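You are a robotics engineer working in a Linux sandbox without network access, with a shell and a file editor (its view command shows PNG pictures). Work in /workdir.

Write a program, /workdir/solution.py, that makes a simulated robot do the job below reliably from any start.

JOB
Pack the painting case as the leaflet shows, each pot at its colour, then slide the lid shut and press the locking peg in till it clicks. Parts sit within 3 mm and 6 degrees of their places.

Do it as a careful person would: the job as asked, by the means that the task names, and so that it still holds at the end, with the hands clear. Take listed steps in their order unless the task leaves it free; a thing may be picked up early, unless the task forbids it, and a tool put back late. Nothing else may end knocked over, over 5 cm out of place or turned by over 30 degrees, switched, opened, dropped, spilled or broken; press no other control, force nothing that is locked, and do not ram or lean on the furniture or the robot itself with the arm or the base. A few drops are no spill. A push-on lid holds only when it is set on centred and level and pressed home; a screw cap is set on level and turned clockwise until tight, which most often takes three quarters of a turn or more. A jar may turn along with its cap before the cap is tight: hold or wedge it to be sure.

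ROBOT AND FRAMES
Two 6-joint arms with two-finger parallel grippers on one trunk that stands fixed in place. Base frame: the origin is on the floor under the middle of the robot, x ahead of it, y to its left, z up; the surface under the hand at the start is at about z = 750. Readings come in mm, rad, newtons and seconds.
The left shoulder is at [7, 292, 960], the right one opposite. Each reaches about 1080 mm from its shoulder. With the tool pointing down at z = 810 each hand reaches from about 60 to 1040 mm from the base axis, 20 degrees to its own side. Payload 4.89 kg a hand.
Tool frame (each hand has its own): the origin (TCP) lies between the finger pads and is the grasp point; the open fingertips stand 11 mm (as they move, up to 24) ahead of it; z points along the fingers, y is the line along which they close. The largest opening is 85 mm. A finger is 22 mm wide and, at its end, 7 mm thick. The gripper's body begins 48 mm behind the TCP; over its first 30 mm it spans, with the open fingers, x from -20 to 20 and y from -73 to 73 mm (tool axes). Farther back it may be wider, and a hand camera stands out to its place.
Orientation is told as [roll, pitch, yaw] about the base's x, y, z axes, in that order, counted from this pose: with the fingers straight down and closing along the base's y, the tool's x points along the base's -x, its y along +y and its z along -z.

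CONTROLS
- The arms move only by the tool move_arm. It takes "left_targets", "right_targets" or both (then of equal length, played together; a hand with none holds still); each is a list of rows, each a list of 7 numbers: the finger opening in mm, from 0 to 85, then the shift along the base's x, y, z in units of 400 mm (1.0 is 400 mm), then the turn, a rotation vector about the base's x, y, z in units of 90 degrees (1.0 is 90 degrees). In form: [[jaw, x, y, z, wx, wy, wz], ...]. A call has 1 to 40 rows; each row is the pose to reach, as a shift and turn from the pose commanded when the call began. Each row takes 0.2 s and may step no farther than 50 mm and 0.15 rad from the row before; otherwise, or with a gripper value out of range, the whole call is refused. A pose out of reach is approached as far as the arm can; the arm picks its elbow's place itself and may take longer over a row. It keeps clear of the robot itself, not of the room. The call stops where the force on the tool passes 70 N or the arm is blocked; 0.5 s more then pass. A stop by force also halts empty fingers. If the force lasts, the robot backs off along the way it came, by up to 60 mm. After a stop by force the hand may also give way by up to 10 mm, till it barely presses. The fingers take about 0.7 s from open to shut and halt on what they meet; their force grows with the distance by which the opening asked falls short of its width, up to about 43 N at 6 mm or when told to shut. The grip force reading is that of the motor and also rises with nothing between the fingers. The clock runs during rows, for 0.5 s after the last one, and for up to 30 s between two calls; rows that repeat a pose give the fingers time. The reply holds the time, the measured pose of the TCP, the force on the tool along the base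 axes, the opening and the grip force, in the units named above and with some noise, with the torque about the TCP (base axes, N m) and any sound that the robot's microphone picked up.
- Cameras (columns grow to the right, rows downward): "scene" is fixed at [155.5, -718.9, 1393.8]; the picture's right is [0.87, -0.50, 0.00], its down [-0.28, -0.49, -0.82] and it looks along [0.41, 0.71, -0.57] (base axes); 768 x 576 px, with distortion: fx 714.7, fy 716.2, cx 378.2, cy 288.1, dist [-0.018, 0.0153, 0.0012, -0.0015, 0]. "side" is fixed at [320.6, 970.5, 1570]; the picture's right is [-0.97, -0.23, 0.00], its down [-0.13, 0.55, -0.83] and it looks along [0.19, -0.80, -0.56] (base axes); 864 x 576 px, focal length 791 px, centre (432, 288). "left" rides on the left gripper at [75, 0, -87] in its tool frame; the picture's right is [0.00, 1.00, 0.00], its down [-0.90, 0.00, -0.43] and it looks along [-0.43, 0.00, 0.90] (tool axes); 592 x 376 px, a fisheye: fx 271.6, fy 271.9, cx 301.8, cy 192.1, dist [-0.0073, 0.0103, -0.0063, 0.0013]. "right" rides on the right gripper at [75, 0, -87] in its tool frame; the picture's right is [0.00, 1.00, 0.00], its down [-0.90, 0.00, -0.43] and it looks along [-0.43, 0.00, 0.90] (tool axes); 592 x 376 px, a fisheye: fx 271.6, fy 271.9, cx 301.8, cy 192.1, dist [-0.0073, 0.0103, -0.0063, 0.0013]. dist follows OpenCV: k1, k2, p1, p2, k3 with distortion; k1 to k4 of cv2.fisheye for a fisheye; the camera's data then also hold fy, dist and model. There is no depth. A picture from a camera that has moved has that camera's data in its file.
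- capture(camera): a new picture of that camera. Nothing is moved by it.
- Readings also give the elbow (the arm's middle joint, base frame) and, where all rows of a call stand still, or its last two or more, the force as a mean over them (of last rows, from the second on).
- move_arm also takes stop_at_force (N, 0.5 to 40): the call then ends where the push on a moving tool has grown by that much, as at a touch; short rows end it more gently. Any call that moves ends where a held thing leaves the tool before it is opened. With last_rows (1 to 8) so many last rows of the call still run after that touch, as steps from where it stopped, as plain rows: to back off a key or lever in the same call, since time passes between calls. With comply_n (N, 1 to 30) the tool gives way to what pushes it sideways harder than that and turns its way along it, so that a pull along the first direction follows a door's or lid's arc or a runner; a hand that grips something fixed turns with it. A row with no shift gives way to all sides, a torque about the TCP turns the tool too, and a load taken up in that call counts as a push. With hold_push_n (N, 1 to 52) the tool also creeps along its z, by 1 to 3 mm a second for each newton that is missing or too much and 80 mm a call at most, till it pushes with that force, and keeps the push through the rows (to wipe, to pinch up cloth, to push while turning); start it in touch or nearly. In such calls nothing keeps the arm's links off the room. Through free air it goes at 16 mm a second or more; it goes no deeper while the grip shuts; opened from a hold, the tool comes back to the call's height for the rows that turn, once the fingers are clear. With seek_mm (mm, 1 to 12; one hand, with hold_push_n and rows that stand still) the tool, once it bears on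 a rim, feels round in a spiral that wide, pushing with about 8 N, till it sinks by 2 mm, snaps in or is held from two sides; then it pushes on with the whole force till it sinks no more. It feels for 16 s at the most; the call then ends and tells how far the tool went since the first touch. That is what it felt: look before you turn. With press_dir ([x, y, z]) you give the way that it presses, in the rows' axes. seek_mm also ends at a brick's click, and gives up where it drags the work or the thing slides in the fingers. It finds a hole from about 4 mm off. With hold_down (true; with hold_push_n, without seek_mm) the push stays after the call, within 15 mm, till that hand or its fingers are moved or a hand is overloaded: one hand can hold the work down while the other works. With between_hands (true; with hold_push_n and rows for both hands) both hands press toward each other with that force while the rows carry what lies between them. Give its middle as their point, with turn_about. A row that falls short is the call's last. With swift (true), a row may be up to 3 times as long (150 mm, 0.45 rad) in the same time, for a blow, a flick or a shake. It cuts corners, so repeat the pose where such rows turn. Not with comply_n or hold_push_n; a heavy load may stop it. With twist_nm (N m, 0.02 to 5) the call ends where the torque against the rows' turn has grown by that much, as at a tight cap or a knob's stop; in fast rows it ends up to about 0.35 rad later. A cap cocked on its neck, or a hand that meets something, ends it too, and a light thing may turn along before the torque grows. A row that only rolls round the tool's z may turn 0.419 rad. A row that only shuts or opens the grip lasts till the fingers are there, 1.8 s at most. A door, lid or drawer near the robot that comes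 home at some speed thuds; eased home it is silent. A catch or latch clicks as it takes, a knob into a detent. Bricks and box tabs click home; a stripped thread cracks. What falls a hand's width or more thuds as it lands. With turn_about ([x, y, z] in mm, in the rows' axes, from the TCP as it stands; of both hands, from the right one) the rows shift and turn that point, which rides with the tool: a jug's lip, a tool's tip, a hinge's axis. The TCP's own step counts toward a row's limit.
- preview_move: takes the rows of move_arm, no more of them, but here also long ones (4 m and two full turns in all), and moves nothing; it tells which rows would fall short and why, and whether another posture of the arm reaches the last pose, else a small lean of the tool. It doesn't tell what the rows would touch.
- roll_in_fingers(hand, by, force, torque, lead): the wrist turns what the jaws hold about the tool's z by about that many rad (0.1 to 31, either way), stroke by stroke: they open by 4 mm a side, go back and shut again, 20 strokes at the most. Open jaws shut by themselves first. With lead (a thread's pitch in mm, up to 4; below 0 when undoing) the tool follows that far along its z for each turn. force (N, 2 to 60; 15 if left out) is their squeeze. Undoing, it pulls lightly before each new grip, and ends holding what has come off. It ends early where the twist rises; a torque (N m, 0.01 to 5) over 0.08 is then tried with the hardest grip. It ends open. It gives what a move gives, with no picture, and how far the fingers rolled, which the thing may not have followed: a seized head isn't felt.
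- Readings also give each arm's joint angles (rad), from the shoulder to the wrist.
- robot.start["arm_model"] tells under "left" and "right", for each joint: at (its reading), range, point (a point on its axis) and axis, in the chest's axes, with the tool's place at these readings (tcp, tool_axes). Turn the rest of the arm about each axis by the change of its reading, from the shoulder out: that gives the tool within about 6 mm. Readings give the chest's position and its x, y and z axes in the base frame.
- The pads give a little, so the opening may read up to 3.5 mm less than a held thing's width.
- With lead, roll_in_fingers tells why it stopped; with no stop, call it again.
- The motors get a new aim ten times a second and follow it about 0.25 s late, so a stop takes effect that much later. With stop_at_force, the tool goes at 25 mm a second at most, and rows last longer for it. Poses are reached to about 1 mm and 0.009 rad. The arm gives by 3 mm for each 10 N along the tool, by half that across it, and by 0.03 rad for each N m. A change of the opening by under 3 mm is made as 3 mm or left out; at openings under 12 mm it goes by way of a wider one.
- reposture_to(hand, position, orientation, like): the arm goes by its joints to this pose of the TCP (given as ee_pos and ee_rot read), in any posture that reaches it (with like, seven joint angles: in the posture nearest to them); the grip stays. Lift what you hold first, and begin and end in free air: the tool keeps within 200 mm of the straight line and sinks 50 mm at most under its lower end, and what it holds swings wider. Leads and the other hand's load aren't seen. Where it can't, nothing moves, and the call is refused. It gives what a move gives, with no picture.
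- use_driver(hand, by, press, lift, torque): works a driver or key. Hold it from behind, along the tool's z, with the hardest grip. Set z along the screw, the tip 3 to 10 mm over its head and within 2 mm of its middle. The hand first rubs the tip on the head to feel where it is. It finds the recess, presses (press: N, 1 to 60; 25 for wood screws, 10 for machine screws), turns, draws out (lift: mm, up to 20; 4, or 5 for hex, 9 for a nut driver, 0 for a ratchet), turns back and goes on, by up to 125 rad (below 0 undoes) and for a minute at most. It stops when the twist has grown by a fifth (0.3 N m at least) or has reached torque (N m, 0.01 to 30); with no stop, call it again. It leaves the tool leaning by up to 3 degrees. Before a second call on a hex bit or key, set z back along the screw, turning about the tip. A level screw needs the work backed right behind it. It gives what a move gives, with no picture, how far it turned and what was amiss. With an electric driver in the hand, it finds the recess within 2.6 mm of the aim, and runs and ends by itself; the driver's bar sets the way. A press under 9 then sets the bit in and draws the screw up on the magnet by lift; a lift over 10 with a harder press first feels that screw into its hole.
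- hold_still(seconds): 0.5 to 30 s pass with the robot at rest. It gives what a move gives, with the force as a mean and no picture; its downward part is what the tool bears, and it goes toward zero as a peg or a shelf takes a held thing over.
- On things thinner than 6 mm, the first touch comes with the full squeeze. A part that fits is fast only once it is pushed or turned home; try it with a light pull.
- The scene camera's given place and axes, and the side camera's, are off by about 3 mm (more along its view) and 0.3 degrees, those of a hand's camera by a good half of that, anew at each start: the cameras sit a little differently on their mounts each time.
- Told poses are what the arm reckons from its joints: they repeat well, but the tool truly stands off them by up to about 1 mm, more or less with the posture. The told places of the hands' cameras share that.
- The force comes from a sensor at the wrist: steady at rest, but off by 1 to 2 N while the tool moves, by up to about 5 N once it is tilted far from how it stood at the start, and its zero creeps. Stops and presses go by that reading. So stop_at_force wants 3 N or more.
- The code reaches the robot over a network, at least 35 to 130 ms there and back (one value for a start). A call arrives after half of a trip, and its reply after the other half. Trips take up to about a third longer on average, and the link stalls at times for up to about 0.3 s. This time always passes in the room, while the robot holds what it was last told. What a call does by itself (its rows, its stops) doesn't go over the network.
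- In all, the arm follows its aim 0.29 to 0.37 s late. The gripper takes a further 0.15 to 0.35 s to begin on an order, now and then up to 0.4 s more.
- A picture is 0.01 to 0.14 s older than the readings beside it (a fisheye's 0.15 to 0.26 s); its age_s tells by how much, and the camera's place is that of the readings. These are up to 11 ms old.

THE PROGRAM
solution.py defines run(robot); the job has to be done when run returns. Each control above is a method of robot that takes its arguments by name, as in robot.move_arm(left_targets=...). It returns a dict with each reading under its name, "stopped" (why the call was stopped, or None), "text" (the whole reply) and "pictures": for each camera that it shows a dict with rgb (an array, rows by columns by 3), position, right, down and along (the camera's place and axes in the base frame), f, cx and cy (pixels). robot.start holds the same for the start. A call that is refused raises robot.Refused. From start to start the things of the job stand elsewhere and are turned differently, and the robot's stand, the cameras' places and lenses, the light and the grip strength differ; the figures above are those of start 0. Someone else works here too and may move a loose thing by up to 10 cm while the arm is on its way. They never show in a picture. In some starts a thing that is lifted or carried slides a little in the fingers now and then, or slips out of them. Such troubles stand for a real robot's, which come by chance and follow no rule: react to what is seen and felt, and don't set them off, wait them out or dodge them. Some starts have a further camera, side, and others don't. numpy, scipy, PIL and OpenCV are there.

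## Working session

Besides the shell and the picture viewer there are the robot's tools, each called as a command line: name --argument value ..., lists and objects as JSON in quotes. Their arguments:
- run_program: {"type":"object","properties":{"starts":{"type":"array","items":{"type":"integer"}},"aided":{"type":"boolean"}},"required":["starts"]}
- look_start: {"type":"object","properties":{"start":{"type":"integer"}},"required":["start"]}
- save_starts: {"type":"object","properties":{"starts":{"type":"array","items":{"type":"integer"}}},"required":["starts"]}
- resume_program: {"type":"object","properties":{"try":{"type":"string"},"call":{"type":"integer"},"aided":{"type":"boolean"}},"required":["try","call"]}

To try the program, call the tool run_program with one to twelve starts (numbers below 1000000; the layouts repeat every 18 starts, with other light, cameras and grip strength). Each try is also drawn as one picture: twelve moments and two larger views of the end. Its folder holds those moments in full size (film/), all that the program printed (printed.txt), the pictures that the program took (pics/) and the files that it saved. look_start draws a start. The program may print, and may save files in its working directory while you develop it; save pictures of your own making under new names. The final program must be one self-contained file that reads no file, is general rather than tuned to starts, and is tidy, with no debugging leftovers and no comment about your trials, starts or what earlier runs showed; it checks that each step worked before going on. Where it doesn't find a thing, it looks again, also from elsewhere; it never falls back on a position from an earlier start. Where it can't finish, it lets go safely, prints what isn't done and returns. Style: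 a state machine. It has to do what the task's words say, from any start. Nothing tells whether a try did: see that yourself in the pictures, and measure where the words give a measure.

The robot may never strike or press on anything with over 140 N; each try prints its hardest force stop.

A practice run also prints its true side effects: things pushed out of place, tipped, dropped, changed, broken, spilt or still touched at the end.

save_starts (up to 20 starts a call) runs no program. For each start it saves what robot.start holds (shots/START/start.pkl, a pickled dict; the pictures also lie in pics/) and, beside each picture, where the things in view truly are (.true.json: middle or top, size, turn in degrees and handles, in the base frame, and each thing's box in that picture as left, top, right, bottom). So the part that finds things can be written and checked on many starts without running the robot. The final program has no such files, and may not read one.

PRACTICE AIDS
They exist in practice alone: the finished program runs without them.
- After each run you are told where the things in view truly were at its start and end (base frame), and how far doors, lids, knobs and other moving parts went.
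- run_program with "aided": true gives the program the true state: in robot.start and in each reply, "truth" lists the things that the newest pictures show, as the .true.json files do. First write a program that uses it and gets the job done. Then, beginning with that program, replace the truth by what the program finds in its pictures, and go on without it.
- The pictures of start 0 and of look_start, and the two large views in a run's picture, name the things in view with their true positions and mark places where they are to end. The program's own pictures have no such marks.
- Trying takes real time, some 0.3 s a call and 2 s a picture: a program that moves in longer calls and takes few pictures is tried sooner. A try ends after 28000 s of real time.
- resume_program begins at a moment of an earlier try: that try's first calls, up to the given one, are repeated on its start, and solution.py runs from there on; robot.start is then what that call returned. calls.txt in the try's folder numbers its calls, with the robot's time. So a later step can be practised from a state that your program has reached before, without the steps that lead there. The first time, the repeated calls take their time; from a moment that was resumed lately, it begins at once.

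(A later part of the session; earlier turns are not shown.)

```bash
cd /workdir && cat src/h_grips.py; sed -n 1,290p src/i_job.py
```

```text
# ---------------------------------------------------------------------------------------------
# Where the parts belong and how they are gripped
# ---------------------------------------------------------------------------------------------


@dataclass
class Handling:
    width: float            # between the fingers
    tip: tuple              # the fingertips in the part's axes (a rod's: above and along it)
    spare: float = 14       # by how much the fingers open wider on their way down
    inspect: tuple = (0, 12)    # from its place to where it is seen against a plain ground
    depth: float = 0        # from the first possible touch down to the seat
    push: float = 4         # with which it is set in
    caught: float = 0       # it is in its place's hold once it is this near to the seat
    search: tuple = ()      # shifts in the case's axes to try when it lands beside its place


LID_RUN = 237               # from where the lid's nose is laid between the rails till it is shut
LID_LIFTS = (1.2, 0.4, 2, 1.2)
AROUND = ((0, 0.9), (0, -0.9), (0.8, 0.5), (-0.8, 0.5), (0.8, -0.5), (-0.8, -0.5))
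HANDLING = {
    'rib': Handling(6, (0, 0, -5), spare=16, inspect=(22, 24), push=6, caught=12),
    'pot': Handling(28, (0, 0, 5.6), inspect=(0, -102), depth=8, push=9, caught=4, search=AROUND),
    'candle': Handling(22, (0, -5, 8), depth=17, caught=9, search=((1, 0), (-1, 0))),
    'brush': Handling(9, (0, -6, 8), depth=10, caught=6.5, search=((1, 0), (-1, 0))),
    'lid': Handling(14, (0, -27, 4), spare=18, inspect=(0, -LID_RUN)),
    'peg': Handling(15, (0, 0, 3.5), inspect=(0, -70), depth=16, push=7, caught=9.5,
                    search=(*AROUND, (0, 1.8), (0, 2.7)))}

# A rib barely fits between the rails, so one corner goes first and leans on its rail: the shift
# towards that rail, the height above the seat and the tilt.
RIB_ENTRY = [(-0.8, 51, 4), (-0.8, 41.5, 4), (2.1, 41.5, 4), (1.9, 35, 2), (1.7, 28, 1), (1, 22, 0)]

# Grips on a part that has fallen over: the fingertips along its axis and beside it, the hand's
# lean from that side towards the part's top, the width, and what is to be done with the part.
RESCUES = {('rib', 'lying'): [(0, 3.5, 30, 46.6, 'stand'), (8, -1.5, 0, 46.6, 'move')],
           ('pot', 'lying'): [(9, -3, 30, 28, 'stand'), (6, -5, 0, 28, 'move')],
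           ('pot', 'overturned'): [(0, 3, -60, 26, 'lay'), (-3, 0, -90, 26, 'move')],
           ('peg', 'lying'): [(2, 0.5, 30, 15, 'pack'), (8, -4, 0, 15, 'move')],
           ('peg', 'overturned'): [(9, 3.5, -60, 15, 'lay'), (11, 0, -90, 15, 'move')]}


@dataclass(eq=False)
class Part:
    name: str
    kind: Kind
    tint: str
    place: np.ndarray       # in the case's axes
    yaws: tuple             # of the hand that may set it in, in the case's axes
    packed: bool = False
    setbacks: int = 0

    @property
    def handling(self):
        return HANDLING[self.kind.name]


def leaflet_steps(colours):
    """The parts in the leaflet's order, given the colours of the wells."""
    lengthwise = turn(X, -90)
    return [
        *(Part('rib', RIB, 'brown', pose((0, slot, 18)), (0,)) for slot in RIB_SLOTS),
        *(Part(f'{colour} pot', POT, colour, pose((*well, 20.5)), (90,))
          for colour, well in zip(colours, WELLS)),
        *(Part('candle', CANDLE, 'white', pose((x, -38.8, 25), lengthwise), (90, -90))
          for x in (35, -35)),
        Part('brush', BRUSH, 'purple', pose((0, -36.4, 26), lengthwise), (90, -90)),
        Part('lid', LID, 'pink', pose((0, -3, 41)), (90, -90)),
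        Part('peg', PEG, 'brass', pose((0, -117, 43)), (-90,))]


def equivalent(kind, frame, other):
    """Of the poses in which the part looks as it does in frame, the one nearest to other."""
    if kind.round:
        return pose(frame[:3, 3], shortest_turn(other[:3, 2], frame[:3, 2]) @ other[:3, :3])
    if kind is RIB and frame[:3, 0] @ other[:3, 0] < 0:
        return frame @ pose(rotation=turn(Z, 180))
    return frame


def squared(kind, held):
    """A part's pose in the tool's axes once the closing fingers have centred and squared it."""
    rotation = held[:3, :3]
    if kind.round:
        correction = shortest_turn(rotation[:, 2], rotation[:, 2] * (1, 0, 1))
    else:
        across = rotation[:, np.abs(rotation[1]).argmax()]
        correction = shortest_turn(across, np.sign(across[1]) * Y)
    return pose(held[:3, 3] * (1, 0, 1), correction @ rotation)


def deviation(kind, frame, goal):
    """How far a part is from a goal, in mm and in degrees."""
    step = difference(equivalent(kind, frame, goal), goal)
    return norm(step[:3]), norm(step[3:])


@dataclass
class Grip:
    tool: np.ndarray
    width: float
    purpose: str            # pack, or set down on the board: move, stand or lay
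    top: np.ndarray         # what is to point up when the part is set down, in the tool's axes


def grips_at(tip, up, closing, width, purpose, top):
    """The grip with the fingertips at a point, with the hand either way round."""
    for across in (unit(np.cross(up, closing)), -unit(np.cross(up, closing))):
        rotation = np.array([across, np.cross(across, up), -up]).T
        tool = pose(tip + finger_reach(width) * up, rotation)
        yield Grip(tool, width, purpose, top @ rotation)


def direct_grips(part, frame):
    """Grips on a part that lies or stands as it will in the case."""
    kind, width, tip = part.kind, part.handling.width, part.handling.tip
    centre, axis = frame[:3, 3], frame[:3, 2]
    if kind.long_axis is Z:
        up = unit(Z - axis[2] * axis)
        holds = [(centre + tip[1] * up + (tip[2] + slide) * axis, np.cross(up, axis))
                 for slide in (0, -7, 7)]
    elif kind.round:
        up, holds = axis, [(carry(frame, tip), closing) for closing in circle(1, 0, 36)[:18]]
    else:
        up, holds = axis, [(carry(frame, tip), np.cross(axis, frame[:3, :3] @ kind.long_axis))]
    for spot, closing in holds:
        yield from grips_at(spot, up, closing, width, 'pack', up)


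def rescue_grips(part, frame):
    """Grips on a part that has fallen over. The camera is low now and high after the turn."""
    axis = frame[:3, 2]
    if axis[2] < -0.8:
        posture, sides = 'overturned', unit(np.cross(circle(1, 0, 18), axis))
    elif part.kind.round:
        posture, sides = 'lying', [unit(Z - axis[2] * axis)]
    else:
        posture, sides = 'lying', [frame[:3, 1] * np.sign(frame[2, 1])]
    for along, beside, lean, width, purpose in RESCUES.get((part.kind.name, posture), []):
        for side in sides:
            up = np.cos(np.radians(lean)) * side + np.sin(np.radians(lean)) * axis
            tip = frame[:3, 3] + along * axis + beside * side
            top = {'move': up, 'lay': side}.get(purpose, axis)
            for grip in grips_at(tip, up, np.cross(axis, side), width, purpose, top):
                if grip.top[0] > -0.1:
                    yield grip


def all_grips(part, frame):
    fallen = part.kind.long_axis is not Z and frame[2, 2] < 0.8
    grips = (rescue_grips if fallen else direct_grips)(part, frame)
    return [grip for grip in grips if angle_between(grip.tool[:3, 2], -Z) < 42]


def clearance(tool, opening, obstacles):
    """The least gap between the hand on its last stretch down and the obstacles."""
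    points = carry(tool, hand_solid(opening).edges)
    points = points[points[:, 2] < points[:, 2].min() + 75]
    gaps = [solid.distance(frame, points).min() for solid, frame in obstacles
            if norm(frame[:2, 3] - tool[:2, 3]) < 220]
    return min(gaps, default=np.inf)


# ---------------------------------------------------------------------------------------------
# The job. Each state is a method that returns the next state.
# ---------------------------------------------------------------------------------------------

MOST_SETBACKS = 8
GOOD_FIT = 0.5
OVERVIEWS = [(x, y, 1060) for y in (40, 300, -220) for x in (600, 480, 700)]
STATIONS = [(-75, 220), (-75, -240), (-75, 0), (-170, -240), (-170, 220), (-170, 0),
            (30, -260), (30, 240), (-75, -400), (-75, 400)]


class GiveUp(Exception):
    """The job can't be finished."""


class Job:
    def __init__(self, robot):
        self.robot = robot
        self.readings = dict(robot.start)
        self.left, self.right = (Arm(robot, side, self.readings) for side in ('left', 'right'))
        self.arm = self.left
        self.case = None
        self.parts = []
        self.part = None
        self.sightings = {tint: [] for tint in TINTS}   # the loose parts' poses as last seen
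        self.mirages = {tint: [] for tint in TINTS}     # sightings that a closer look disproved
        self.whereabouts = None  # the pose of the part in work, as last seen
        self.grip = None        # the tool pose from which to grip it
        self.held = None        # its pose in the tool's axes
        self.misses = 0         # how often it failed to go in since it was gripped
        self.troubled = False   # whether the packed parts may have been disturbed

    def run(self):
        state = self.find_case
        while state:
            try:
                state = state()
            except (Setback, self.robot.Refused) as setback:
                print(f'{self.part.name if self.part else "case"}: {setback}')
                state = self.recover
            except GiveUp as reason:
                print(f'Stopping: {reason}')
                state = self.finish

    # What is known about the room ------------------------------------------------------------

    def at(self, x, y, z, yaw=0):
        """An upright tool pose in the case's axes."""
        return self.case @ upright_tool((x, y, z), yaw)

    @property
    def lid(self):
        return next(part for part in self.parts if part.kind is LID)

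    def in_grooves(self, frame):
        """Whether the part in work is the lid, and caught under the rails in this pose."""
        x, y, z = carry(inverse(self.case @ self.lid.place), frame[:3, 3])
        return self.part.kind is LID and abs(x) < 6 and -215 < y < 10 and abs(z) < 9

    def packed_solids(self):
        return [(part.kind.whole, self.case @ part.place) for part in self.parts if part.packed]

    def loose_solids(self, apart_from=None):
        kinds = {part.tint: part.kind for part in self.parts}
        return [(kinds[tint].whole, frame) for tint, frames in self.sightings.items()
                for frame in frames if not (tint == self.part.tint and apart_from is not None
                                            and norm(frame[:3, 3] - apart_from[:3, 3]) < 15)]

    def surroundings(self, apart_from=None):
        return [(CASE, self.case), *self.packed_solids(), *self.loose_solids(apart_from)]

    def floor_under(self, point):
        """The height of what a thing at this point would rest on."""
        x, y, _ = carry(inverse(self.case), point)
        if abs(x) < 66 and abs(y) < 124:
            return self.case[2, 3] + (43 if self.lid.packed else 15)
        on_board = abs(x + 45) < 170 and abs(y - 4) < 380
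        return self.case[2, 3] - (0 if on_board else BOARD_THICKNESS)

    def within_bounds(self, point):
        x, y, _ = carry(inverse(self.case), point)
        return -340 < x < 200 and abs(y) < 540

    def shares(self, view, tint):
        """Where the picture has a tint, apart from known things that have much the same."""
        known = [(view.hand, view.tool, 2)]
        known += [(part.kind.whole, self.case @ part.place, 2) for part in self.parts
                  if part.packed and part.kind is not LID and tint in (part.tint, 'brass')]
        if self.lid.packed:
            known = [known[0], (LID.marks, self.case @ self.lid.place, 2)]
        known += [(RING, self.case @ part.place, 2) for part in self.parts
                  if part.kind is POT and not part.packed and tint in (part.tint, 'brass')]
        if tint in ('brown', 'brass'):
            known += [(WALLS, self.case, 2)]
            known += [(part.kind.whole, frame, 4) for part in self.parts
                      if part.tint not in (tint, 'brass') for frame in self.sightings[part.tint]]
        unknown = ~np.any([view.mask(*thing) for thing in known], axis=0)
        return cv2.GaussianBlur(view.tint(tint) * unknown, (0, 0), 1.0)

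    def starts(self, view, kind, shares, pixels, limit=STEEP):
        """The most promising poses for a patch of colour, if it has a fitting size and place."""
        spots = view.on_plane(pixels, self.case[2, 3] + 10)
        middle, size = spots.mean(0), norm(np.ptp(spots, axis=0)) / kind.length
        if not (self.within_bounds(middle) and view.faces(middle, limit) and 0.25 < size < 3):
            return []
        ranked = sorted(guesses(view, kind, shares, pixels, self.floor_under(middle)),
                        key=lambda guess: -guess[0])
        return [frame for merit, frame in ranked[:6] if merit > max(0.2, 0.7 * ranked[0][0])]

    def find_all(self, view, kind, tint, screens):
        """The parts of one kind and tint that a picture shows, the likeliest first."""
        shares, found = self.shares(view, tint), []
        for pixels in itertools.islice(blobs(shares), 10):
            while len(pixels) >= 30:
                starts = self.starts(view, kind, shares, pixels)
                frame, quality = best_fit([view], kind, tint, starts[:4], screens)
                if quality > GOOD_FIT:
                    quality *= likeness(view, kind, tint, frame)
                if quality <= GOOD_FIT:
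                    break
                found.append((quality, frame))
                explained = view.mask(kind.whole, frame)
                shares[explained] = 0
                rest = pixels[~explained[pixels[:, 1], pixels[:, 0]]]
                pixels = rest if len(rest) < 0.8 * len(pixels) else []
        return [frame for _, frame in sorted(found, key=lambda pair: -pair[0])]

    def scan(self, view):
        """Updates the sightings of all loose parts from a picture."""
        screens = [(CASE, self.case), *self.packed_solids()]
        loose = [part for part in self.parts if not part.packed]
        loose.sort(key=lambda part: (part.kind is PEG, part.kind is RIB))
        for tint, kind in {part.tint: part.kind for part in loose}.items():
            found = [frame for frame in self.find_all(view, kind, tint, screens)
                     if all(norm(frame[:2, 3] - old[:2, 3]) > 15 for old in self.mirages[tint])]
            unseen = [frame for frame in self.sightings[tint]
                      if all(norm(frame[:2, 3] - new[:2, 3]) > 20 for new in found)
                      and not (view.faces(frame[:3, 3]) and
                               view.sees(carry(frame, kind.whole.edges[::7]), screens, 15).all())]
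            self.sightings[tint] = (found + unseen)[:sum(part.tint == tint for part in loose)]

    def sight_case(self, view, screens=()):
        """Follows the case, which has play on its board. Tells whether it was seen."""
        if self.lid.packed:
            return self.sight_lid(view, screens)
        case, share = fit_case(view, self.case, [*self.packed_solids(), *screens])
        if share > 0.6:
            self.case = case
        return share > 0.6

    def sight_lid(self, view, screens=()):
        """Follows the shut case by its lid."""
        lid, quality = fit_part([view], LID, self.lid.tint, self.case @ self.lid.place,
                                (4, 4, 0.02, 0.01, 0.01, 2), [(WALLS, self.case), *screens])
        if quality > GOOD_FIT:
            self.case = lid @ inverse(self.lid.place)
        return quality > GOOD_FIT

    # Moving about ----------------------------------------------------------------------------

    def other(self, arm):
        return self.right if arm is self.left else self.left

    def ceiling(self):
        """The height over which nothing stands."""
        return 8 + max(carry(frame, solid.corners)[:, 2].max() for solid, frame in
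                       [(CASE, self.case), *self.packed_solids(), *self.loose_solids()])

    def lifted(self, tool, opening, load=None):
        """The tool pose raised, if need be, till the hand and its load clear everything."""
        points = hand_solid(opening).corners
        if load is not None:
            points = np.vstack([points, load])
        return shifted(tool, max(0, self.ceiling() - carry(tool, points)[:, 2].min()) * Z)

    def travel(self, arm, goal, opening=None, rest=3):
        """Up, across and down to a goal, with whatever the hand holds."""
        laden = arm.gripped_width is not None
        load = carry(self.held, self.part.kind.whole.corners) if laden else None
        start, end = (self.lifted(tool, min(arm.width, 28), load) for tool in (arm.tool, goal))
        if start[2, 3] > arm.tool[2, 3] + 2:
            arm.reach(start, pace=12 if laden else 30)
        slow = laden and self.part.kind is LID
        arm.reach(end, goal, opening=opening, pace=25 if laden else 45,
                  twist=3.5 if slow else 8, rest=rest)

    def park(self, arm):
        spot = upright_tool(self.case[:3, 3] + (-60, 370 * arm.sign, 220), 0)
        if norm(spot[:3, 3] - arm.tool[:3, 3]) > 20:
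            self.travel(arm, spot, WIDE_OPEN, rest=0)

    def work_at(self, point):
        """Takes the hand on the side of a point, and gets the other out of its way."""
        offset = point[1] - self.case[1, 3]
        if abs(offset) > 150:
            self.arm = self.left if offset > 0 else self.right
        self.park(self.other(self.arm))

    # States: getting to know the room --------------------------------------------------------

    def find_case(self):
        views = itertools.chain(
            (arm.view(self.robot.start['pictures'][arm.side]) for arm in (self.left, self.right)),
            map(self.overview, OVERVIEWS))
        self.case = next((case for case in map(spot_case, views) if case is not None), None)
        if self.case is None:
            raise GiveUp('the case was not found')
        return self.calibrate

    def overview(self, position):
        arm = self.left if position[1] > 0 else self.right
        idle = self.other(arm)
        idle.move(upright_tool((550, 430 * idle.sign, 1060), 0))
        arm.move(upright_tool(position, 0), rest=3)
        return arm.look()

    def calibrate(self):
        """Each hand looks at the case from four sides, then over its half of the board."""
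        for arm, station in ((self.right, STATIONS[1]), (self.left, STATIONS[0])):
            self.arm = arm
            self.park(self.other(arm))
            views = []
            for y, yaw, roll in ((-30, -90, 0), (0, 0, 22), (0, 0, -22), (50, 90, 0)):
                self.travel(arm, nudged(self.at(0, y, 105, yaw), [0, 0, 0, roll, 0, 0]), WIDE_OPEN)
                views.append(arm.look())
            case, share = calibrate(views, self.case)
            if share < 0.6:
                raise GiveUp('the case was not seen well')
            arm.mount.cast = board_cast(views[1], case)
            if self.parts:
                arm.mount.offset = self.case[:3, 3] - case[:3, 3]
                arm.aim = shifted(arm.aim, arm.mount.offset)
            else:
                self.case, self.parts = case, leaflet_steps(well_colours(views[-1], case))
                self.part = self.parts[0]
            self.survey(station)
        return self.choose

    def survey(self, station):
        self.work_at(carry(self.case, (*station, 0)))
        self.travel(self.arm, self.at(*station, 215), WIDE_OPEN)
        self.scan(self.arm.look())

    # States: one part after the other --------------------------------------------------------

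    def choose(self):
        self.part = next((part for part in self.parts if not part.packed), None)
        if self.part is None:
            return self.finish
        self.whereabouts = self.case @ self.part.place
        return self.review if self.part.kind is LID and self.troubled else self.search

    def review(self):
        """After trouble, makes sure before the lid goes on that all is still in its place."""
        self.troubled = False
        self.work_at(self.case[:3, 3])
        self.travel(self.arm, self.at(0, 50, 130, 90), WIDE_OPEN)
        view = self.arm.look()
        self.sight_case(view)
        for part in self.parts:
            if part.packed and part.kind is not RIB and not self.looks_packed(view, part):
                part.packed = False
                self.sightings[part.tint].append(self.case @ part.place)
        return self.choose

    def search(self):
        """Goes by the nearest sighting of the part, or looks round for it."""
        part, last = self.part, self.whereabouts[:3, 3]
        if part.setbacks > MOST_SETBACKS:
            raise GiveUp(f'the {part.name} could not be put in its place')
        x, y, _ = carry(inverse(self.case), last)
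        for station in sorted(STATIONS, key=lambda station: norm(np.subtract(station, (x, y)))):
            if not self.sightings[part.tint]:
                self.survey(station)
        if not self.sightings[part.tint]:
            if not self.mirages[part.tint]:
                raise GiveUp(f'the {part.name} was not found')
            self.mirages[part.tint].clear()
            return self.search
        self.sightings[part.tint].sort(key=lambda frame: norm(frame[:3, 3] - last))
        self.whereabouts = self.sightings[part.tint][0]
        return self.locate

    def plan_grip(self):
        """The grip on the part with room for the fingers and the least turn of the wrist."""
        part, frame = self.part, self.whereabouts
        obstacles = [(WALLS, self.case), *self.packed_solids(), *self.loose_solids(frame)]

        def merit(grip):
            room = min(clearance(grip.tool, grip.width + part.handling.spare, obstacles), 5)
```

```bash
cd /workdir && sed -n 291,620p src/i_job.py
```

```text
            cost = abs(lean_and_yaw(grip.tool)[3] - part.yaws[0]) / 900
            if grip.purpose == 'pack':
                cost += abs(lean_and_yaw(self.seat(inverse(grip.tool) @ frame))[3]
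                            - part.yaws[0]) / 200
            return room - cost - 3.5 * (grip.purpose == 'move')

        grips = [grip for grip in all_grips(part, frame) if self.arm.can_turn_to(grip.tool)]
        if not grips:
            self.sightings[part.tint] = self.sightings[part.tint][1:]
            raise Setback('it lies so that it cannot be gripped')
        return max(grips, key=merit)

    def locate(self):
        """Looks at the part from aside and from right above its grip."""
        self.work_at(self.whereabouts[:3, 3])
        arm, views = self.arm, []
        for _ in range(5):
            self.grip = self.plan_grip()
            opening = self.grip.width + self.part.handling.spare
            hover = self.lifted(self.grip.tool @ pose((0, 0, -45)), opening)
            if len(views) > 1 and norm(difference(hover, arm.tool)) < 16:
                return self.grasp
            if not views:
                inward = np.sign(hover[:3, 1] @ (self.case[:3, 3] - hover[:3, 3]) + 1e-6)
                hover, opening = shifted(hover, 55 * inward * hover[:3, 1] + 35 * Z), WIDE_OPEN
            self.travel(arm, hover, opening)
            views.append(arm.look())
            self.measure(views)
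        raise Setback('it was not seen well')

    def measure(self, views):
        """Finds the part near where it was last seen, in all views at once."""
        part, last = self.part, self.whereabouts
        starts = [last, last @ pose(rotation=UPSIDE_DOWN)] if part.kind.round else [last]
        for view in views[-2:]:
            shares, pixel = self.shares(view, part.tint), view.project(last[:3, 3])
            patches = sorted(blobs(shares), key=lambda pixels: norm(pixels - pixel).min())
            for pixels in patches[:1]:
                starts += self.starts(view, part.kind, shares, pixels, limit=65)
        screens = self.surroundings(last)
        frame, quality = best_fit(views, part.kind, part.tint, starts, screens)
        others = [seen for seen in self.sightings[part.tint]
                  if min(norm(seen[:3, 3] - near[:3, 3]) for near in (last, frame)) > 15]
        if quality < GOOD_FIT:
            self.sightings[part.tint] = others
            self.mirages[part.tint].append(last)
            raise Setback('it is not where it was last seen')
        self.whereabouts, self.sightings[part.tint] = frame, [frame, *others]

    def grasp(self):
        arm, part, grip = self.arm, self.part, self.grip
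        if part.kind is not LID and self.in_place(part, self.whereabouts):
            return self.tamp_peg if part.kind is PEG else self.note_packed
        arm.move(grip.tool @ pose((0, 0, -45)), grip.tool, pace=5, stop_at_force=5)
        if norm(arm.tool[:3, 3] - grip.tool[:3, 3]) > 2.5:
            raise Setback('the fingers met something on their way down')
        arm.move(opening=0)
        if abs(arm.width - grip.width + 0.4) > 1.6:
            raise Setback('the fingers did not close on it')
        arm.gripped_width, self.misses = arm.width, 0
        self.held = squared(part.kind, inverse(arm.tool) @ self.whereabouts)
        self.sightings[part.tint] = self.sightings[part.tint][1:]
        if grip.purpose != 'pack':
            return self.set_down
        return self.slide_lid if self.in_grooves(self.whereabouts) else self.align

    def seat(self, held):
        """The tool pose that holds the part in its place."""
        part = self.part
        goal, options = self.case @ part.place, []
        lean = turn(Y, -np.sign(part.place[0, 3]) * 9) if part.kind is CANDLE else np.eye(3)
        for yaw in part.yaws:
            wanted = self.case @ pose(rotation=lean) @ upright_tool((0, 0, 0), yaw)
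            tool = equivalent(part.kind, goal, wanted @ held) @ inverse(held)
            options.append((norm(difference(tool, wanted)[3:]), tool))
        return min(options, key=lambda option: option[0])[1]

    def inspect(self):
        """Looks how the part sits in the fingers, and gives the picture."""
        part, view = self.part, self.arm.look()

        def fit(pitch, spread, reaches):
            pivot = pose((0, 0, 15), turn(Y, pitch)) @ pose((0, 0, -15))
            return fit_part([view], part.kind, part.tint, view.tool @ pivot @ self.held, spread,
                            reaches=reaches, axes=view.tool[:3, :3])

        frame, steady = fit(0, (0.1, 0.5, 0.05, 0.03, 0.05, 0.2), (3,))
        slid, quality = max((fit(pitch, (0.5, 0.5, 6, 0.1, 5, 0.3), (16, 8, 4))
                             for pitch in ((0,) if steady > 0.7 else (0, -12, 12, -24, 24))),
                            key=lambda result: result[1])
        before, after = (view.project(carry(equivalent(part.kind, option, frame),
                                            part.kind.whole.corners)) for option in (frame, slid))
        if part.kind is LID or (quality > steady + 0.08 and norm(after - before).max() > 2.5):
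            frame = slid
        if max(quality, steady) > 0.4:
            self.held = inverse(view.tool) @ frame
        return view

    def align(self):
        """Sees the held part and the case in one picture."""
        arm, part = self.arm, self.part
        load = carry(self.held, part.kind.whole.corners)
        spot = shifted(self.seat(self.held), self.case[:3, :2] @ part.handling.inspect)
        self.travel(arm, self.lifted(spot, arm.width, load))
        view = self.inspect()
        if part.kind is LID:
            return self.enter_lid
        self.sight_case(view, [(part.kind.whole, view.tool @ self.held)])
        return self.enter_rib if part.kind is RIB else self.insert

    def enter_rib(self):
        """Brings the rib in between the rails. The two ribs lean on opposite sides."""
        arm, part = self.arm, self.part
        side = (-1) ** (self.parts.index(part) + self.misses)
        frame = equivalent(RIB, self.case @ part.place, self.seat(self.held) @ self.held)
        across, along = side * self.case[:3, 0], side * self.case[:3, 1]
        tools = [nudged(frame, np.r_[shift * across + height * Z, tilt * along]) @ inverse(self.held)
                 for shift, height, tilt in RIB_ENTRY]
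        self.travel(arm, tools[0], rest=0)
        arm.move(*tools[1:], shifted(tools[-1], -25 * Z), pace=2.5,
                 stop_at_force=part.handling.push)
        height = arm.tool[2, 3] - self.seat(self.held)[2, 3]
        return self.release if height < part.handling.caught else self.withdraw

    def insert(self):
        """Lowers the part by feel; where it lands beside its seat, tries a little aside."""
        arm, part = self.arm, self.part
        seat, entry = self.seat(self.held), part.handling.depth + 4
        self.travel(arm, shifted(seat, entry * Z), rest=0)
        for shift in [(0, 0), *part.handling.search]:
            goal = shifted(seat, self.case[:3, :2] @ shift)
            if any(shift):
                arm.move(shifted(arm.aim, 2 * Z), shifted(goal, entry * Z), pace=2, rest=1)
            arm.move(shifted(goal, -4 * Z), pace=2.5, stop_at_force=part.handling.push)
            height = arm.tool[2, 3] - seat[2, 3]
            if height < part.handling.caught:
                return self.press_peg if part.kind is PEG else self.release
            entry = height + 2
        return self.withdraw

    def withdraw(self):
        self.misses += 1
        self.arm.reach(shifted(self.arm.aim, 25 * Z), pace=8)
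        if self.misses > 3:
            raise Setback('it did not go into its place')
        return self.align

    def lid_tool(self, gap, lift=0.5, dip=0):
        """The tool pose that holds the lid a gap short of shut, lifted and its nose dipped."""
        lid = shifted(self.part.place, (0, -gap, lift))
        pivot = pose(carry(lid, self.part.handling.tip))
        dipped = nudged(pivot, [0, 0, 0, -dip, 0, 0]) @ inverse(pivot) @ lid
        return self.case @ dipped @ inverse(self.held)

    def lid_gap(self):
        return -(inverse(self.case @ self.part.place) @ self.arm.tool @ self.held)[1, 3]

    def enter_lid(self):
        """Lays the lid's nose between the rails and feeds it into the grooves."""
        arm, lift = self.arm, LID_LIFTS[self.misses]
        arm.reach(self.lid_tool(LID_RUN, 14), self.lid_tool(LID_RUN, 7), pace=8)
        arm.move(self.lid_tool(LID_RUN, lift, 0.8), pace=2, twist=0.5, stop_at_force=6)
        stuck = arm.move(self.lid_tool(LID_RUN - 47, lift, 0.8), pace=4, stop_at_force=4)
        return self.draw_lid if stuck else self.slide_lid

    def slide_lid(self):
        """Slides the lid on till it stops."""
        for gap in (120, 50, -7):
            if gap < self.lid_gap() and self.arm.move(self.lid_tool(gap), pace=5, stop_at_force=5):
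                break
        if self.lid_gap() > 4:
            return self.draw_lid
        # The hand gives way after a stop and takes the lid along, so it leans on once more.
        self.arm.move(shifted(self.arm.aim, 3.5 * self.case[:3, 1]), pace=1, rest=2)
        return self.release

    def draw_lid(self):
        """Draws a lid that has jammed back out of its grooves."""
        self.arm.move(self.lid_tool(LID_RUN, 1), pace=5, stop_at_force=12)
        if self.lid_gap() < LID_RUN - 10:
            raise Setback('it is stuck in its grooves')
        return self.withdraw

    def press(self, depth):
        """Presses straight down, and tells whether that ended with the click of a catch."""
        self.arm.move(shifted(self.arm.aim, -depth * Z), pace=1.5, stop_at_force=26)
        return any(sound in self.readings['text'] for sound in ('snap', 'click'))

    def press_peg(self):
        clicked = self.press(17)
        self.let_go()
        return self.check if clicked else self.tamp_peg

    def tamp_peg(self):
        """Presses a peg that has not clicked yet with the tips of the shut fingers."""
        arm = self.arm
        head = self.at(*carry(self.part.place, (0, 0, 16 + finger_reach(0))), self.part.yaws[0])
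        self.travel(arm, shifted(head, 17 * Z), opening=0)
        home = self.press(28) or abs(arm.tool[2, 3] - head[2, 3]) < 1.5
        arm.reach(shifted(arm.aim, 30 * Z), pace=10)
        if not home:
            raise Setback('it did not click')
        return self.check

    def let_go(self):
        """Opens the fingers a little and draws the hand back."""
        arm = self.arm
        self.whereabouts = arm.tool @ self.held
        arm.gripped_width = None
        arm.move(opening=max(13, arm.width + 8))
        arm.reach(arm.aim @ pose((0, 0, -35)), pace=15)

    def release(self):
        self.let_go()
        return self.check

    def in_place(self, part, frame):
        distance, angle = deviation(part.kind, frame, self.case @ part.place)
        return distance < 2.4 and angle < 4.5

    def looks_packed(self, view, part):
        place = self.case @ part.place
        screens = [(CASE, self.case), *((other.kind.whole, self.case @ other.place)
                                        for other in self.parts if other.packed and other is not part)]
        frame, quality = fit_part([view], part.kind, part.tint, place, (3, 3, 0.3, 0.3, 0.3, 2),
                                  screens, (5, 3))
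        return quality > GOOD_FIT and self.in_place(part, frame)

    def check(self):
        arm, part = self.arm, self.part
        x, y, _ = part.place[:3, 3]
        self.travel(arm, self.at(x * 0.5, -60 if part.kind is LID else y + 15, 100, part.yaws[0]),
                    WIDE_OPEN)
        view = arm.look()
        if part.kind is LID:
            in_place = self.sight_lid(view)
        else:
            self.sight_case(view, [(part.kind.whole, self.case @ part.place)])
            in_place = self.looks_packed(view, part)
        if not in_place:
            self.sightings[part.tint].insert(0, self.whereabouts)
            raise Setback('it does not sit in its place')
        return self.note_packed

    def note_packed(self):
        self.part.packed = True
        self.sightings[self.part.tint] = [frame for frame in self.sightings[self.part.tint]
                                          if norm(frame[:3, 3] - self.whereabouts[:3, 3]) > 15]
        return self.choose

    # States: trouble and the end -------------------------------------------------------------

    def free_spot(self, view, tool):
        """A shift along the board that puts the held part and the hand on bare board."""
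        board = carry(self.case, box(np.arange(-205, 120, 8), np.arange(-365, 380, 8), [0]))
        load = (self.part.kind.whole, view.tool @ self.held)
        bare = view.sees(board, [(CASE, self.case), load])
        bare &= sample(view.tint('grey'), view.project(board)) > 0.5
        taken = KDTree(board[~bare, :2])
        points = carry(tool, np.vstack([hand_solid(self.arm.width + 8).edges[::3],
                                        carry(self.held, self.part.kind.whole.edges[::3])]))
        low = points[points[:, 2] < self.case[2, 3] + 55, :2]
        spots = carry(self.case, box(np.arange(-150, 61, 15), self.arm.sign * np.arange(150, 331, 15), [0]))
        middle = spots.mean(0)
        return max(spots, key=lambda spot: min(taken.query(low + spot[:2])[0].min(), 30)
                   - norm(spot - middle) / 30) * (1, 1, 0)

    def set_down(self):
        """Stands or lays the held part on the board, so that it can be gripped anew."""
        arm, part = self.arm, self.part
        self.park(self.other(arm))
        self.travel(arm, self.at(-60, 240 * arm.sign, 200))
        view = self.inspect()
        tools = [upright_tool((0, 0, 0), arm.sign * yaw) for yaw in (100, 10)]
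        tools = [pose(rotation=shortest_turn(tool[:3, :3] @ self.grip.top, Z)) @ tool for tool in tools]
        tool = tools[int((tools[0] @ self.held)[0, 2] > 0.7)]
        corners = carry(tool @ self.held, part.kind.whole.corners)
        tool = shifted(tool, (*-corners.mean(0)[:2], self.case[2, 3] - corners[:, 2].min()))
        tool = shifted(tool, self.free_spot(view, tool))
        part.setbacks += 0.5
        self.lower(tool)
        return self.search

    def put_back(self):
        """Returns the held part to where it was taken from."""
        self.lower(equivalent(self.part.kind, self.whereabouts, self.grip.tool @ self.held)
                   @ inverse(self.held))
        return self.choose

    def lower(self, tool):
        self.travel(self.arm, shifted(tool, 25 * Z), rest=0)
        self.arm.move(shifted(tool, -5 * Z), pace=2.5, stop_at_force=3)
        self.let_go()
        self.sightings[self.part.tint].insert(0, self.whereabouts)

    def recover(self):
        """Frees the hand and looks where the part has got to."""
        arm, part = self.arm, self.part
        if part is None:
            raise GiveUp('the case could not be reached')
        part.setbacks += 1
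        self.troubled = True
        if part.setbacks > MOST_SETBACKS + 3:
            raise GiveUp('the hand cannot move as it should')
        if arm.gripped_width is not None:
            if not self.in_grooves(arm.tool @ self.held):
                return self.put_back
            self.let_go()
            self.sightings[part.tint] = [self.whereabouts]
            return self.search
        if arm.opening == 0:
            self.whereabouts = pose(arm.tool[:3, 3])
            arm.move(opening=self.grip.width + 10)
        x, y, _ = carry(inverse(self.case), self.whereabouts[:3, 3])
        self.survey((np.clip(x, -170, 30), np.clip(y, -400, 400)))
        return self.search

    def finish(self):
        for arm in (self.arm, self.other(self.arm)):
            arm.gripped_width = None
            arm.move(opening=min(WIDE_OPEN, arm.width + 8))
            if self.case is not None:
                self.park(arm)
        missing = [part.name for part in self.parts if not part.packed]
        print(f'Not in place: {", ".join(missing)}' if missing or not self.parts
              else 'The case is packed, shut and locked.')


def run(robot):
    Job(robot).run()
```

run_program --starts '[35,36]'

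```text
start 35: the program ran to its end; ended at 412 s after 237 calls; force stops 0; side effects: none; picture: runs/015_start35/film.png
truly, at the start (base frame, mm): notched rib middle [630.0, 175.0, 772.0], turned -90.0 degrees; notched rib middle [630.0, 225.0, 772.0], turned -90.0 degrees; blank candle middle [447.0, 229.0, 778.0], turned 0.0 degrees; blank candle middle [499.0, 229.0, 778.0], turned 0.0 degrees; kit brush middle [686.0, -264.0, 777.0], turned -180.0 degrees; red paint pot middle [528.0, -340.0, 774.0], turned -108.0 degrees; green paint pot middle [623.0, -175.0, 774.0], turned 51.0 degrees; blue paint pot middle [650.0, -361.0, 774.0], turned 174.0 degrees; yellow paint pot middle [570.0, -225.0, 774.0], turned 137.0 degrees; sliding lid middle [470.0, -33.0, 777.0], turned -90.0 degrees; locking peg middle [503.0, -241.0, 775.0], turned 79.0 degrees; painting case middle [615.0, -19.0, 783.0], turned -90.0 degrees; case kit board middle [570.0, -15.0, 764.0], turned -90.0 degrees
truly, at the end (base frame, mm): notched rib middle [615.0, -85.0, 777.0], turned -90.0 degrees; notched rib middle [614.0, -19.0, 777.0], turned -90.0 degrees; blank candle middle [579.0, -56.0, 784.0], turned 0.0 degrees; blank candle middle [650.0, -56.0, 784.0], turned 0.0 degrees; kit brush middle [615.0, -53.0, 785.0], turned -180.0 degrees; red paint pot middle [638.0, 79.0, 779.0], turned -102.0 degrees; green paint pot middle [639.0, 45.0, 779.0], turned 52.0 degrees; blue paint pot middle [590.0, 78.0, 779.0], turned 174.0 degrees; yellow paint pot middle [591.0, 44.0, 779.0], turned 148.0 degrees; sliding lid middle [615.0, -22.0, 808.0], turned -90.0 degrees; locking peg middle [616.0, -135.0, 802.0], turned 78.0 degrees; painting case middle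 [615.0, -17.0, 783.0], turned -90.0 degrees; case kit board middle [570.0, -14.0, 764.0], turned -90.0 degrees; tea towel middle [821.0, 600.0, 753.0], its own corners [[935.0, 767.0, 751.0], [931.0, 765.0, 753.0], [932.0, 759.0, 754.0], [932.0, 754.0, 756.0]], 26% lying open; case leaflet middle [863.0, -96.0, 883.0], turned -91.0 degrees
59 blue pot: it is not where it was last seen
83 red pot: it slipped out of the fingers
237 The case is packed, shut and locked.
calls 237 cpu 24

start 36: the program ran to its end; ended at 387 s after 216 calls; force stops 0; side effects: none; picture: runs/015_start36/film.png
truly, at the start (base frame, mm): notched rib middle [680.0, 125.0, 772.0], turned -90.0 degrees; notched rib middle [680.0, 175.0, 772.0], turned -90.0 degrees; blank candle middle [497.0, 179.0, 778.0], turned 0.0 degrees; blank candle middle [549.0, 179.0, 778.0], turned 0.0 degrees; kit brush middle [736.0, -314.0, 777.0], turned -180.0 degrees; red paint pot middle [556.0, -358.0, 774.0], turned 57.0 degrees; green paint pot middle [607.0, -299.0, 774.0], turned 102.0 degrees; blue paint pot middle [657.0, -366.0, 774.0], turned 55.0 degrees; yellow paint pot middle [568.0, -241.0, 774.0], turned -89.0 degrees; sliding lid middle [520.0, -83.0, 777.0], turned -90.0 degrees; locking peg middle [485.0, -259.0, 775.0], turned 177.0 degrees; painting case middle [665.0, -69.0, 783.0], turned -90.0 degrees; case kit board middle [620.0, -65.0, 764.0], turned -90.0 degrees
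truly, at the end (base frame, mm): notched rib middle [665.0, -133.0, 777.0], turned -90.0 degrees; notched rib middle [665.0, -67.0, 777.0], turned -90.0 degrees; blank candle middle [630.0, -103.0, 784.0], turned -180.0 degrees; blank candle middle [700.0, -104.0, 784.0], turned 0.0 degrees; kit brush middle [665.0, -101.0, 785.0], turned -180.0 degrees; red paint pot middle [688.0, 31.0, 779.0], turned 53.0 degrees; green paint pot middle [689.0, -2.0, 779.0], turned 102.0 degrees; blue paint pot middle [640.0, 31.0, 779.0], turned 55.0 degrees; yellow paint pot middle [641.0, -3.0, 779.0], turned -90.0 degrees; sliding lid middle [664.0, -68.0, 808.0], turned -90.0 degrees; locking peg middle [665.0, -182.0, 802.0], turned 171.0 degrees; painting case middle [665.0, -65.0, 783.0], turned -90.0 degrees; case kit board middle [620.0, -62.0, 764.0], turned -90.0 degrees; tea towel middle [871.0, 550.0, 753.0], its own corners [[985.0, 717.0, 751.0], [981.0, 716.0, 753.0], [982.0, 709.0, 754.0], [982.0, 704.0, 756.0]], 26% lying open
76 red pot: the fingers did not close on it
216 The case is packed, shut and locked.
calls 216 cpu 19
```

View /workdir/runs/015_start35/film.png

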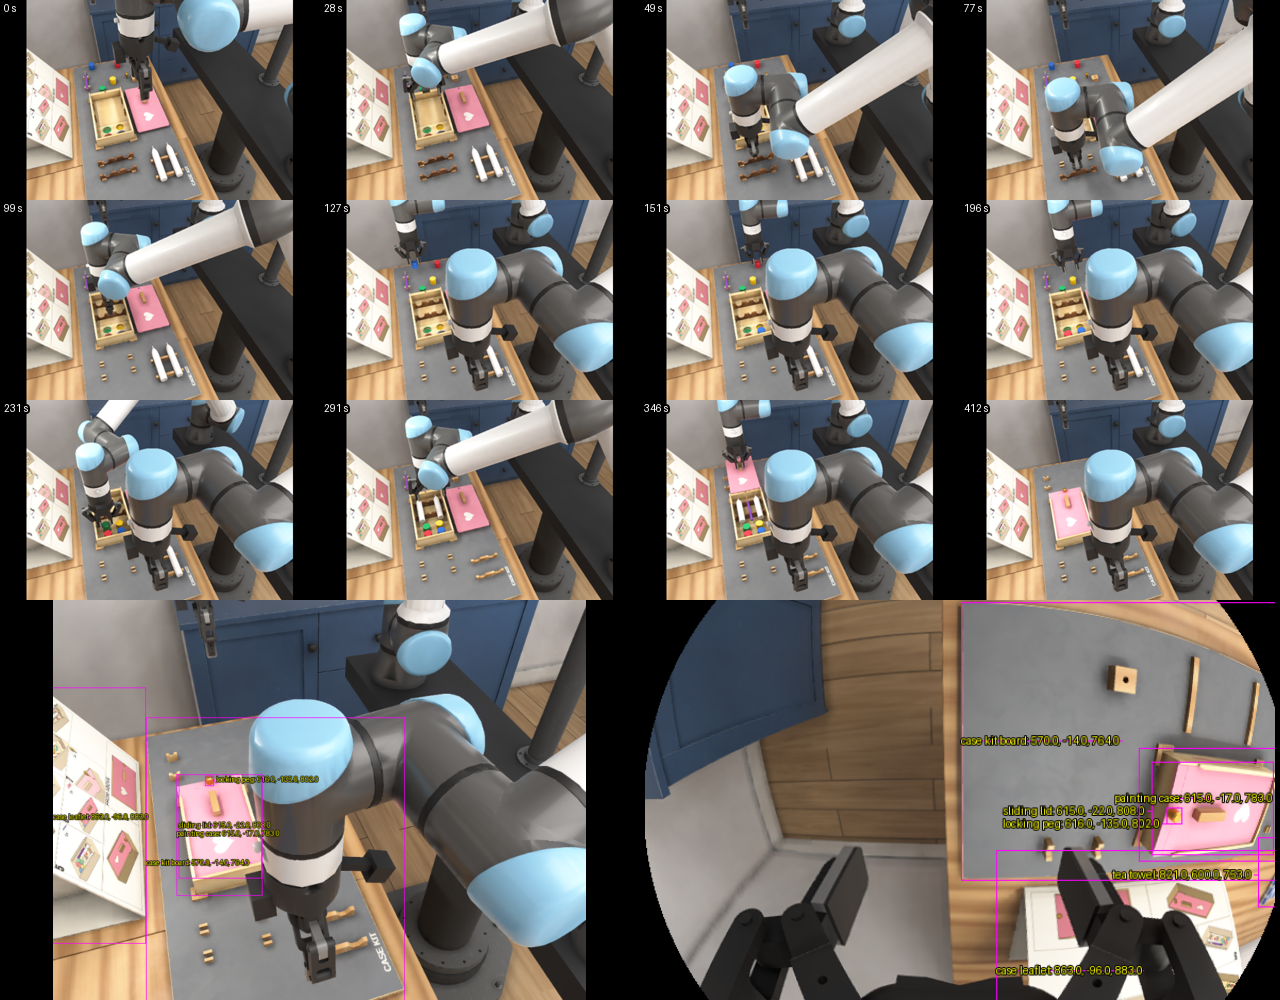

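```bash
cd /workdir; cat lg.sh; ./lg.sh 015_start35 50 100 q; echo ------; ./lg.sh 015_start36 64 92 q
```

```text
#!/bin/bash
# lg.sh run from to : compact log slice by call number
python3 - "$@" <<'PY'
import sys,re
run,a,b=sys.argv[1],int(sys.argv[2]),int(sys.argv[3]); mode=sys.argv[4] if len(sys.argv)>4 else ''
n=0
for l in open(f'/workdir/runs/{run}/log.txt'):
    m=re.match(r'  #(\d+)',l)
    if m: n=int(m.group(1))
    if a<=n<=b:
        if m and 'q' in mode and 'stopped' not in l and 'heard' not in l: continue
        l=re.sub(r"\{'stop_at_force': (\d+)\}",r'sf\1',l); l=re.sub(r'stopped in row (\d+) \(\w+ hand\): ',r'STOP\1 ',l).replace('the force on th','').replace('the force on t','')
        if 't' not in mode: l=re.sub(r' T\[[^]]*\]','',l)
        l=re.sub(r'(\d+\.\d)\d+',r'\1',l) if m else l
        l=re.sub(r' +',' ',l).replace('[ ','[').replace(' ]',']')
        print(l.rstrip()[:150])
PY
> check rib
 case 0.99 [-1.6 -0.13 -0. -0.17]
 fit brown 0.88 [-0.28 -0.19 -0.02] [-0.17 0.04 0.05]
> note_packed rib
> choose rib
> search blue pot
> locate blue pot
 best blue 1 7 0.85 [38.25 -341.63 13.76] z[-0.02 0.01 1.] x[0.98 0.18 0.01]
 best blue 2 11 0.0 [38.09 -341.8 14.21] z[-0.02 0.01 1.] x[0.97 0.24 0.01]
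!! blue pot: it is not where it was last seen
> recover blue pot
 best blue 1 2 0.85 [23.08 -269.68 11.71] z[-0.01 0. 1.] x[0.99 -0.12 0.01]
 best red 1 2 0.85 [-86.1 -319.51 11.77] z[0.05 -0.03 1.] x[1. 0.08 -0.05]
 best yellow 1 2 0.82 [-42.45 -205.8 16.15] z[0.01 -0.02 1.] x[0.99 0.17 -0.]
 best green 1 4 0.85 [10.84 -155.06 14.96] z[-0. -0.01 1.] x[1. -0.05 0.]
 best purple 1 2 0.73 [73.83 -243.51 15.35] z[-0.01 1. 0.] x[0. 0. -1.]
 best brass 1 2 0.68 [-110.08 -220.35 12.9] z[-0.01 0.01 1.] x[1. -0.01 0.01]
> search blue pot
> locate blue pot
 best blue 1 7 0.86 [22.97 -269.77 12.82] z[-0. 0.01 1.] x[1. -0. 0.]
 best blue 2 10 0.86 [22.55 -270.11 14.26] z[-0. 0.01 1.] x[1. 0.08 0.]
> grasp blue pot
> align blue pot
 fit blue 0.76 [-0.18 0.85 -0.03] [0. 0. -0.]
 fit blue 0.82 [-0.17 0.81 -0.37] [-0.01 0.65 -0.]
 case 0.99 [0.49 -0.28 -0.13 -0.16]
> insert blue pot
> release blue pot
> check blue pot
 case 1.0 [-0.76 0.17 0.06 -0.09]
 fit blue 0.75 [-0.11 -0.94 0.01] [0.07 0.05 0.05]
> note_packed blue pot
> choose blue pot
> search red pot
> locate red pot
 best red 1 5 0.88 [-83.17 -320.48 14.54] z[0.01 -0. 1.] x[1. -0.01 -0.01]
 best red 2 7 0.84 [-82.72 -321.18 15.49] z[0.01 -0. 1.] x[1. 0.05 -0.01]
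> grasp red pot
> align red pot
 #83 152.2 r5 p[-85.9 -320.4 96.7] r[0.5 -0.0 89.7] F[0.0, 0.3, 0.4] w0.0 STOP5 the held thing
!! red pot: it slipped out of the fingers
> recover red pot
 best red 1 2 0.81 [-84.22 -321.29 13.96] z[-0.02 0.01 1.] x[1. 0.02 0.02]
 best yellow 1 3 0.85 [-40.99 -205.87 15.4] z[-0.02 -0.03 1.] x[1. 0.05 0.02]
 best yellow 1 4 0.18 [-107.22 -201.8 12.42] z[0.67 -0.74 -0.01] x[-0.01 0.01 -1.]
 best green 1 4 0.88 [12.42 -155.38 14.8] z[-0.03 -0.02 1.] x[1. 0.04 0.03]
 best purple 1 2 0.71 [87.67 -236.87 3.87] z[-0. -1. -0.01] x[-0. 0.01 -1.]
 best pink 1 1 0.93 [-141.6 -14.36 12.67] z[0. 0. 1.] x[1. 0. -0.]
 best brass 1 4 0.51 [-39.55 -209.59 13.57] z[-0.99 -0.14 -0.] x[0. 0. -1.]
 best brass 1 2 0.86 [-105.76 -217.33 13.38] z[0.02 0.03 -1.] x[1. -0.04 0.02]
> search red pot
> locate red pot
 best red 1 4 0.87 [-84.53 -321.01 15.28] z[0.01 0. 1.] x[1. -0.05 -0.01]
 best red 2 6 0.86 [-84.39 -321.25 15.42] z[0.01 0. 1.] x[1. 0.05 -0.01]
> grasp red pot
> align red pot
 fit red 0.45 [0.01 0.54 0.] [-0. -0. 0.]
 fit red 0.8 [-0.17 0.67 3.22] [0. 0.68 0.]
 fit red 0.76 [0.87 0.61 6.1] [0. 12.78 -0.]
 fit red 0.76 [-1.3 0.77 1.07] [0.01 -12.38 -0.02]
 fit red 0.59 [0.94 0.6 9.61] [-0.01 20.97 0.]
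 fit red 0.55 [-1.28 1.06 -1.82] [0. -29.88 -0.01]
 case 1.0 [0.95 0.31 0.04 0.05]
> insert red pot
 #98 180.6 r7 p[24.8 95.5 52.7] r[-0.1 -0.9 89.5] F[-0.1, 0.3, 1.6] w27.2 sf9 STOP7
> release red pot
> check red pot
------
 fit blue 0.84 [-0.08 0.33 -0.01] [0. 0. -0.]
 fit blue 0.85 [-0.2 0.34 0.1] [0.01 0.35 -0.01]
 case 0.99 [-0.01 0.03 -0.08 0.27]
> insert blue pot
> release blue pot
> check blue pot
 case 1.0 [-0.15 -0.13 -0.14 -0.02]
 fit blue 0.69 [-0.12 -0.07 -0.01] [0.03 0.08 0.]
> note_packed blue pot
> choose blue pot
> search red pot
> locate red pot
 best red 1 4 0.82 [-108.33 -288.13 14.76] z[0.01 -0. 1.] x[0.99 0.16 -0.01]
 best red 2 6 0.85 [-108.24 -288.28 14.89] z[0.01 0.01 1.] x[0.98 0.22 -0.01]
> grasp red pot
!! red pot: the fingers did not close on it
> recover red pot
 best red 1 2 0.81 [-116.4 -236.41 13.49] z[-0.01 -0.01 1.] x[1. 0.08 0.01]
 best yellow 1 3 0.86 [-96.55 -172.2 16.03] z[-0.01 -0.03 1.] x[1. 0.08 0.01]
 best yellow 1 3 0.15 [-174.03 -171.41 12.29] z[-0.92 -0.4 -0.01] x[0.01 0.01 -1.]
 best green 1 3 0.87 [-56.42 -229.93 12.98] z[-0.01 0.01 1.] x[1. 0.02 0.01]
 best purple 1 2 0.75 [70.95 -245.16 19.69] z[0.01 1. -0.01] x[-0. -0.01 -1.]
 best pink 1 1 0.88 [-144.29 -13.36 10.66] z[0.01 0. 1.] x[1. -0. -0.01]
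 best brass 1 2 0.84 [-179.26 -189.58 13.51] z[0. 0.01 1.] x[1. 0.02 -0.]
> search red pot
> locate red pot
 best red 1 5 0.82 [-116.65 -236.14 15.05] z[0.01 0. 1.] x[1. 0.03 -0.01]
 best red 2 7 0.84 [-116.8 -235.96 14.71] z[0.01 0.01 1.] x[0.99 0.16 -0.01]
> grasp red pot
> align red pot
 fit red 0.8 [0.1 -0.24 0.02] [0. 0. 0.]
 fit red 0.84 [0.2 -0.21 0.2] [0.01 0.97 0.]
 case 1.0 [0.4 0.17 0.14 0.03]
> insert red pot
> release red pot
```

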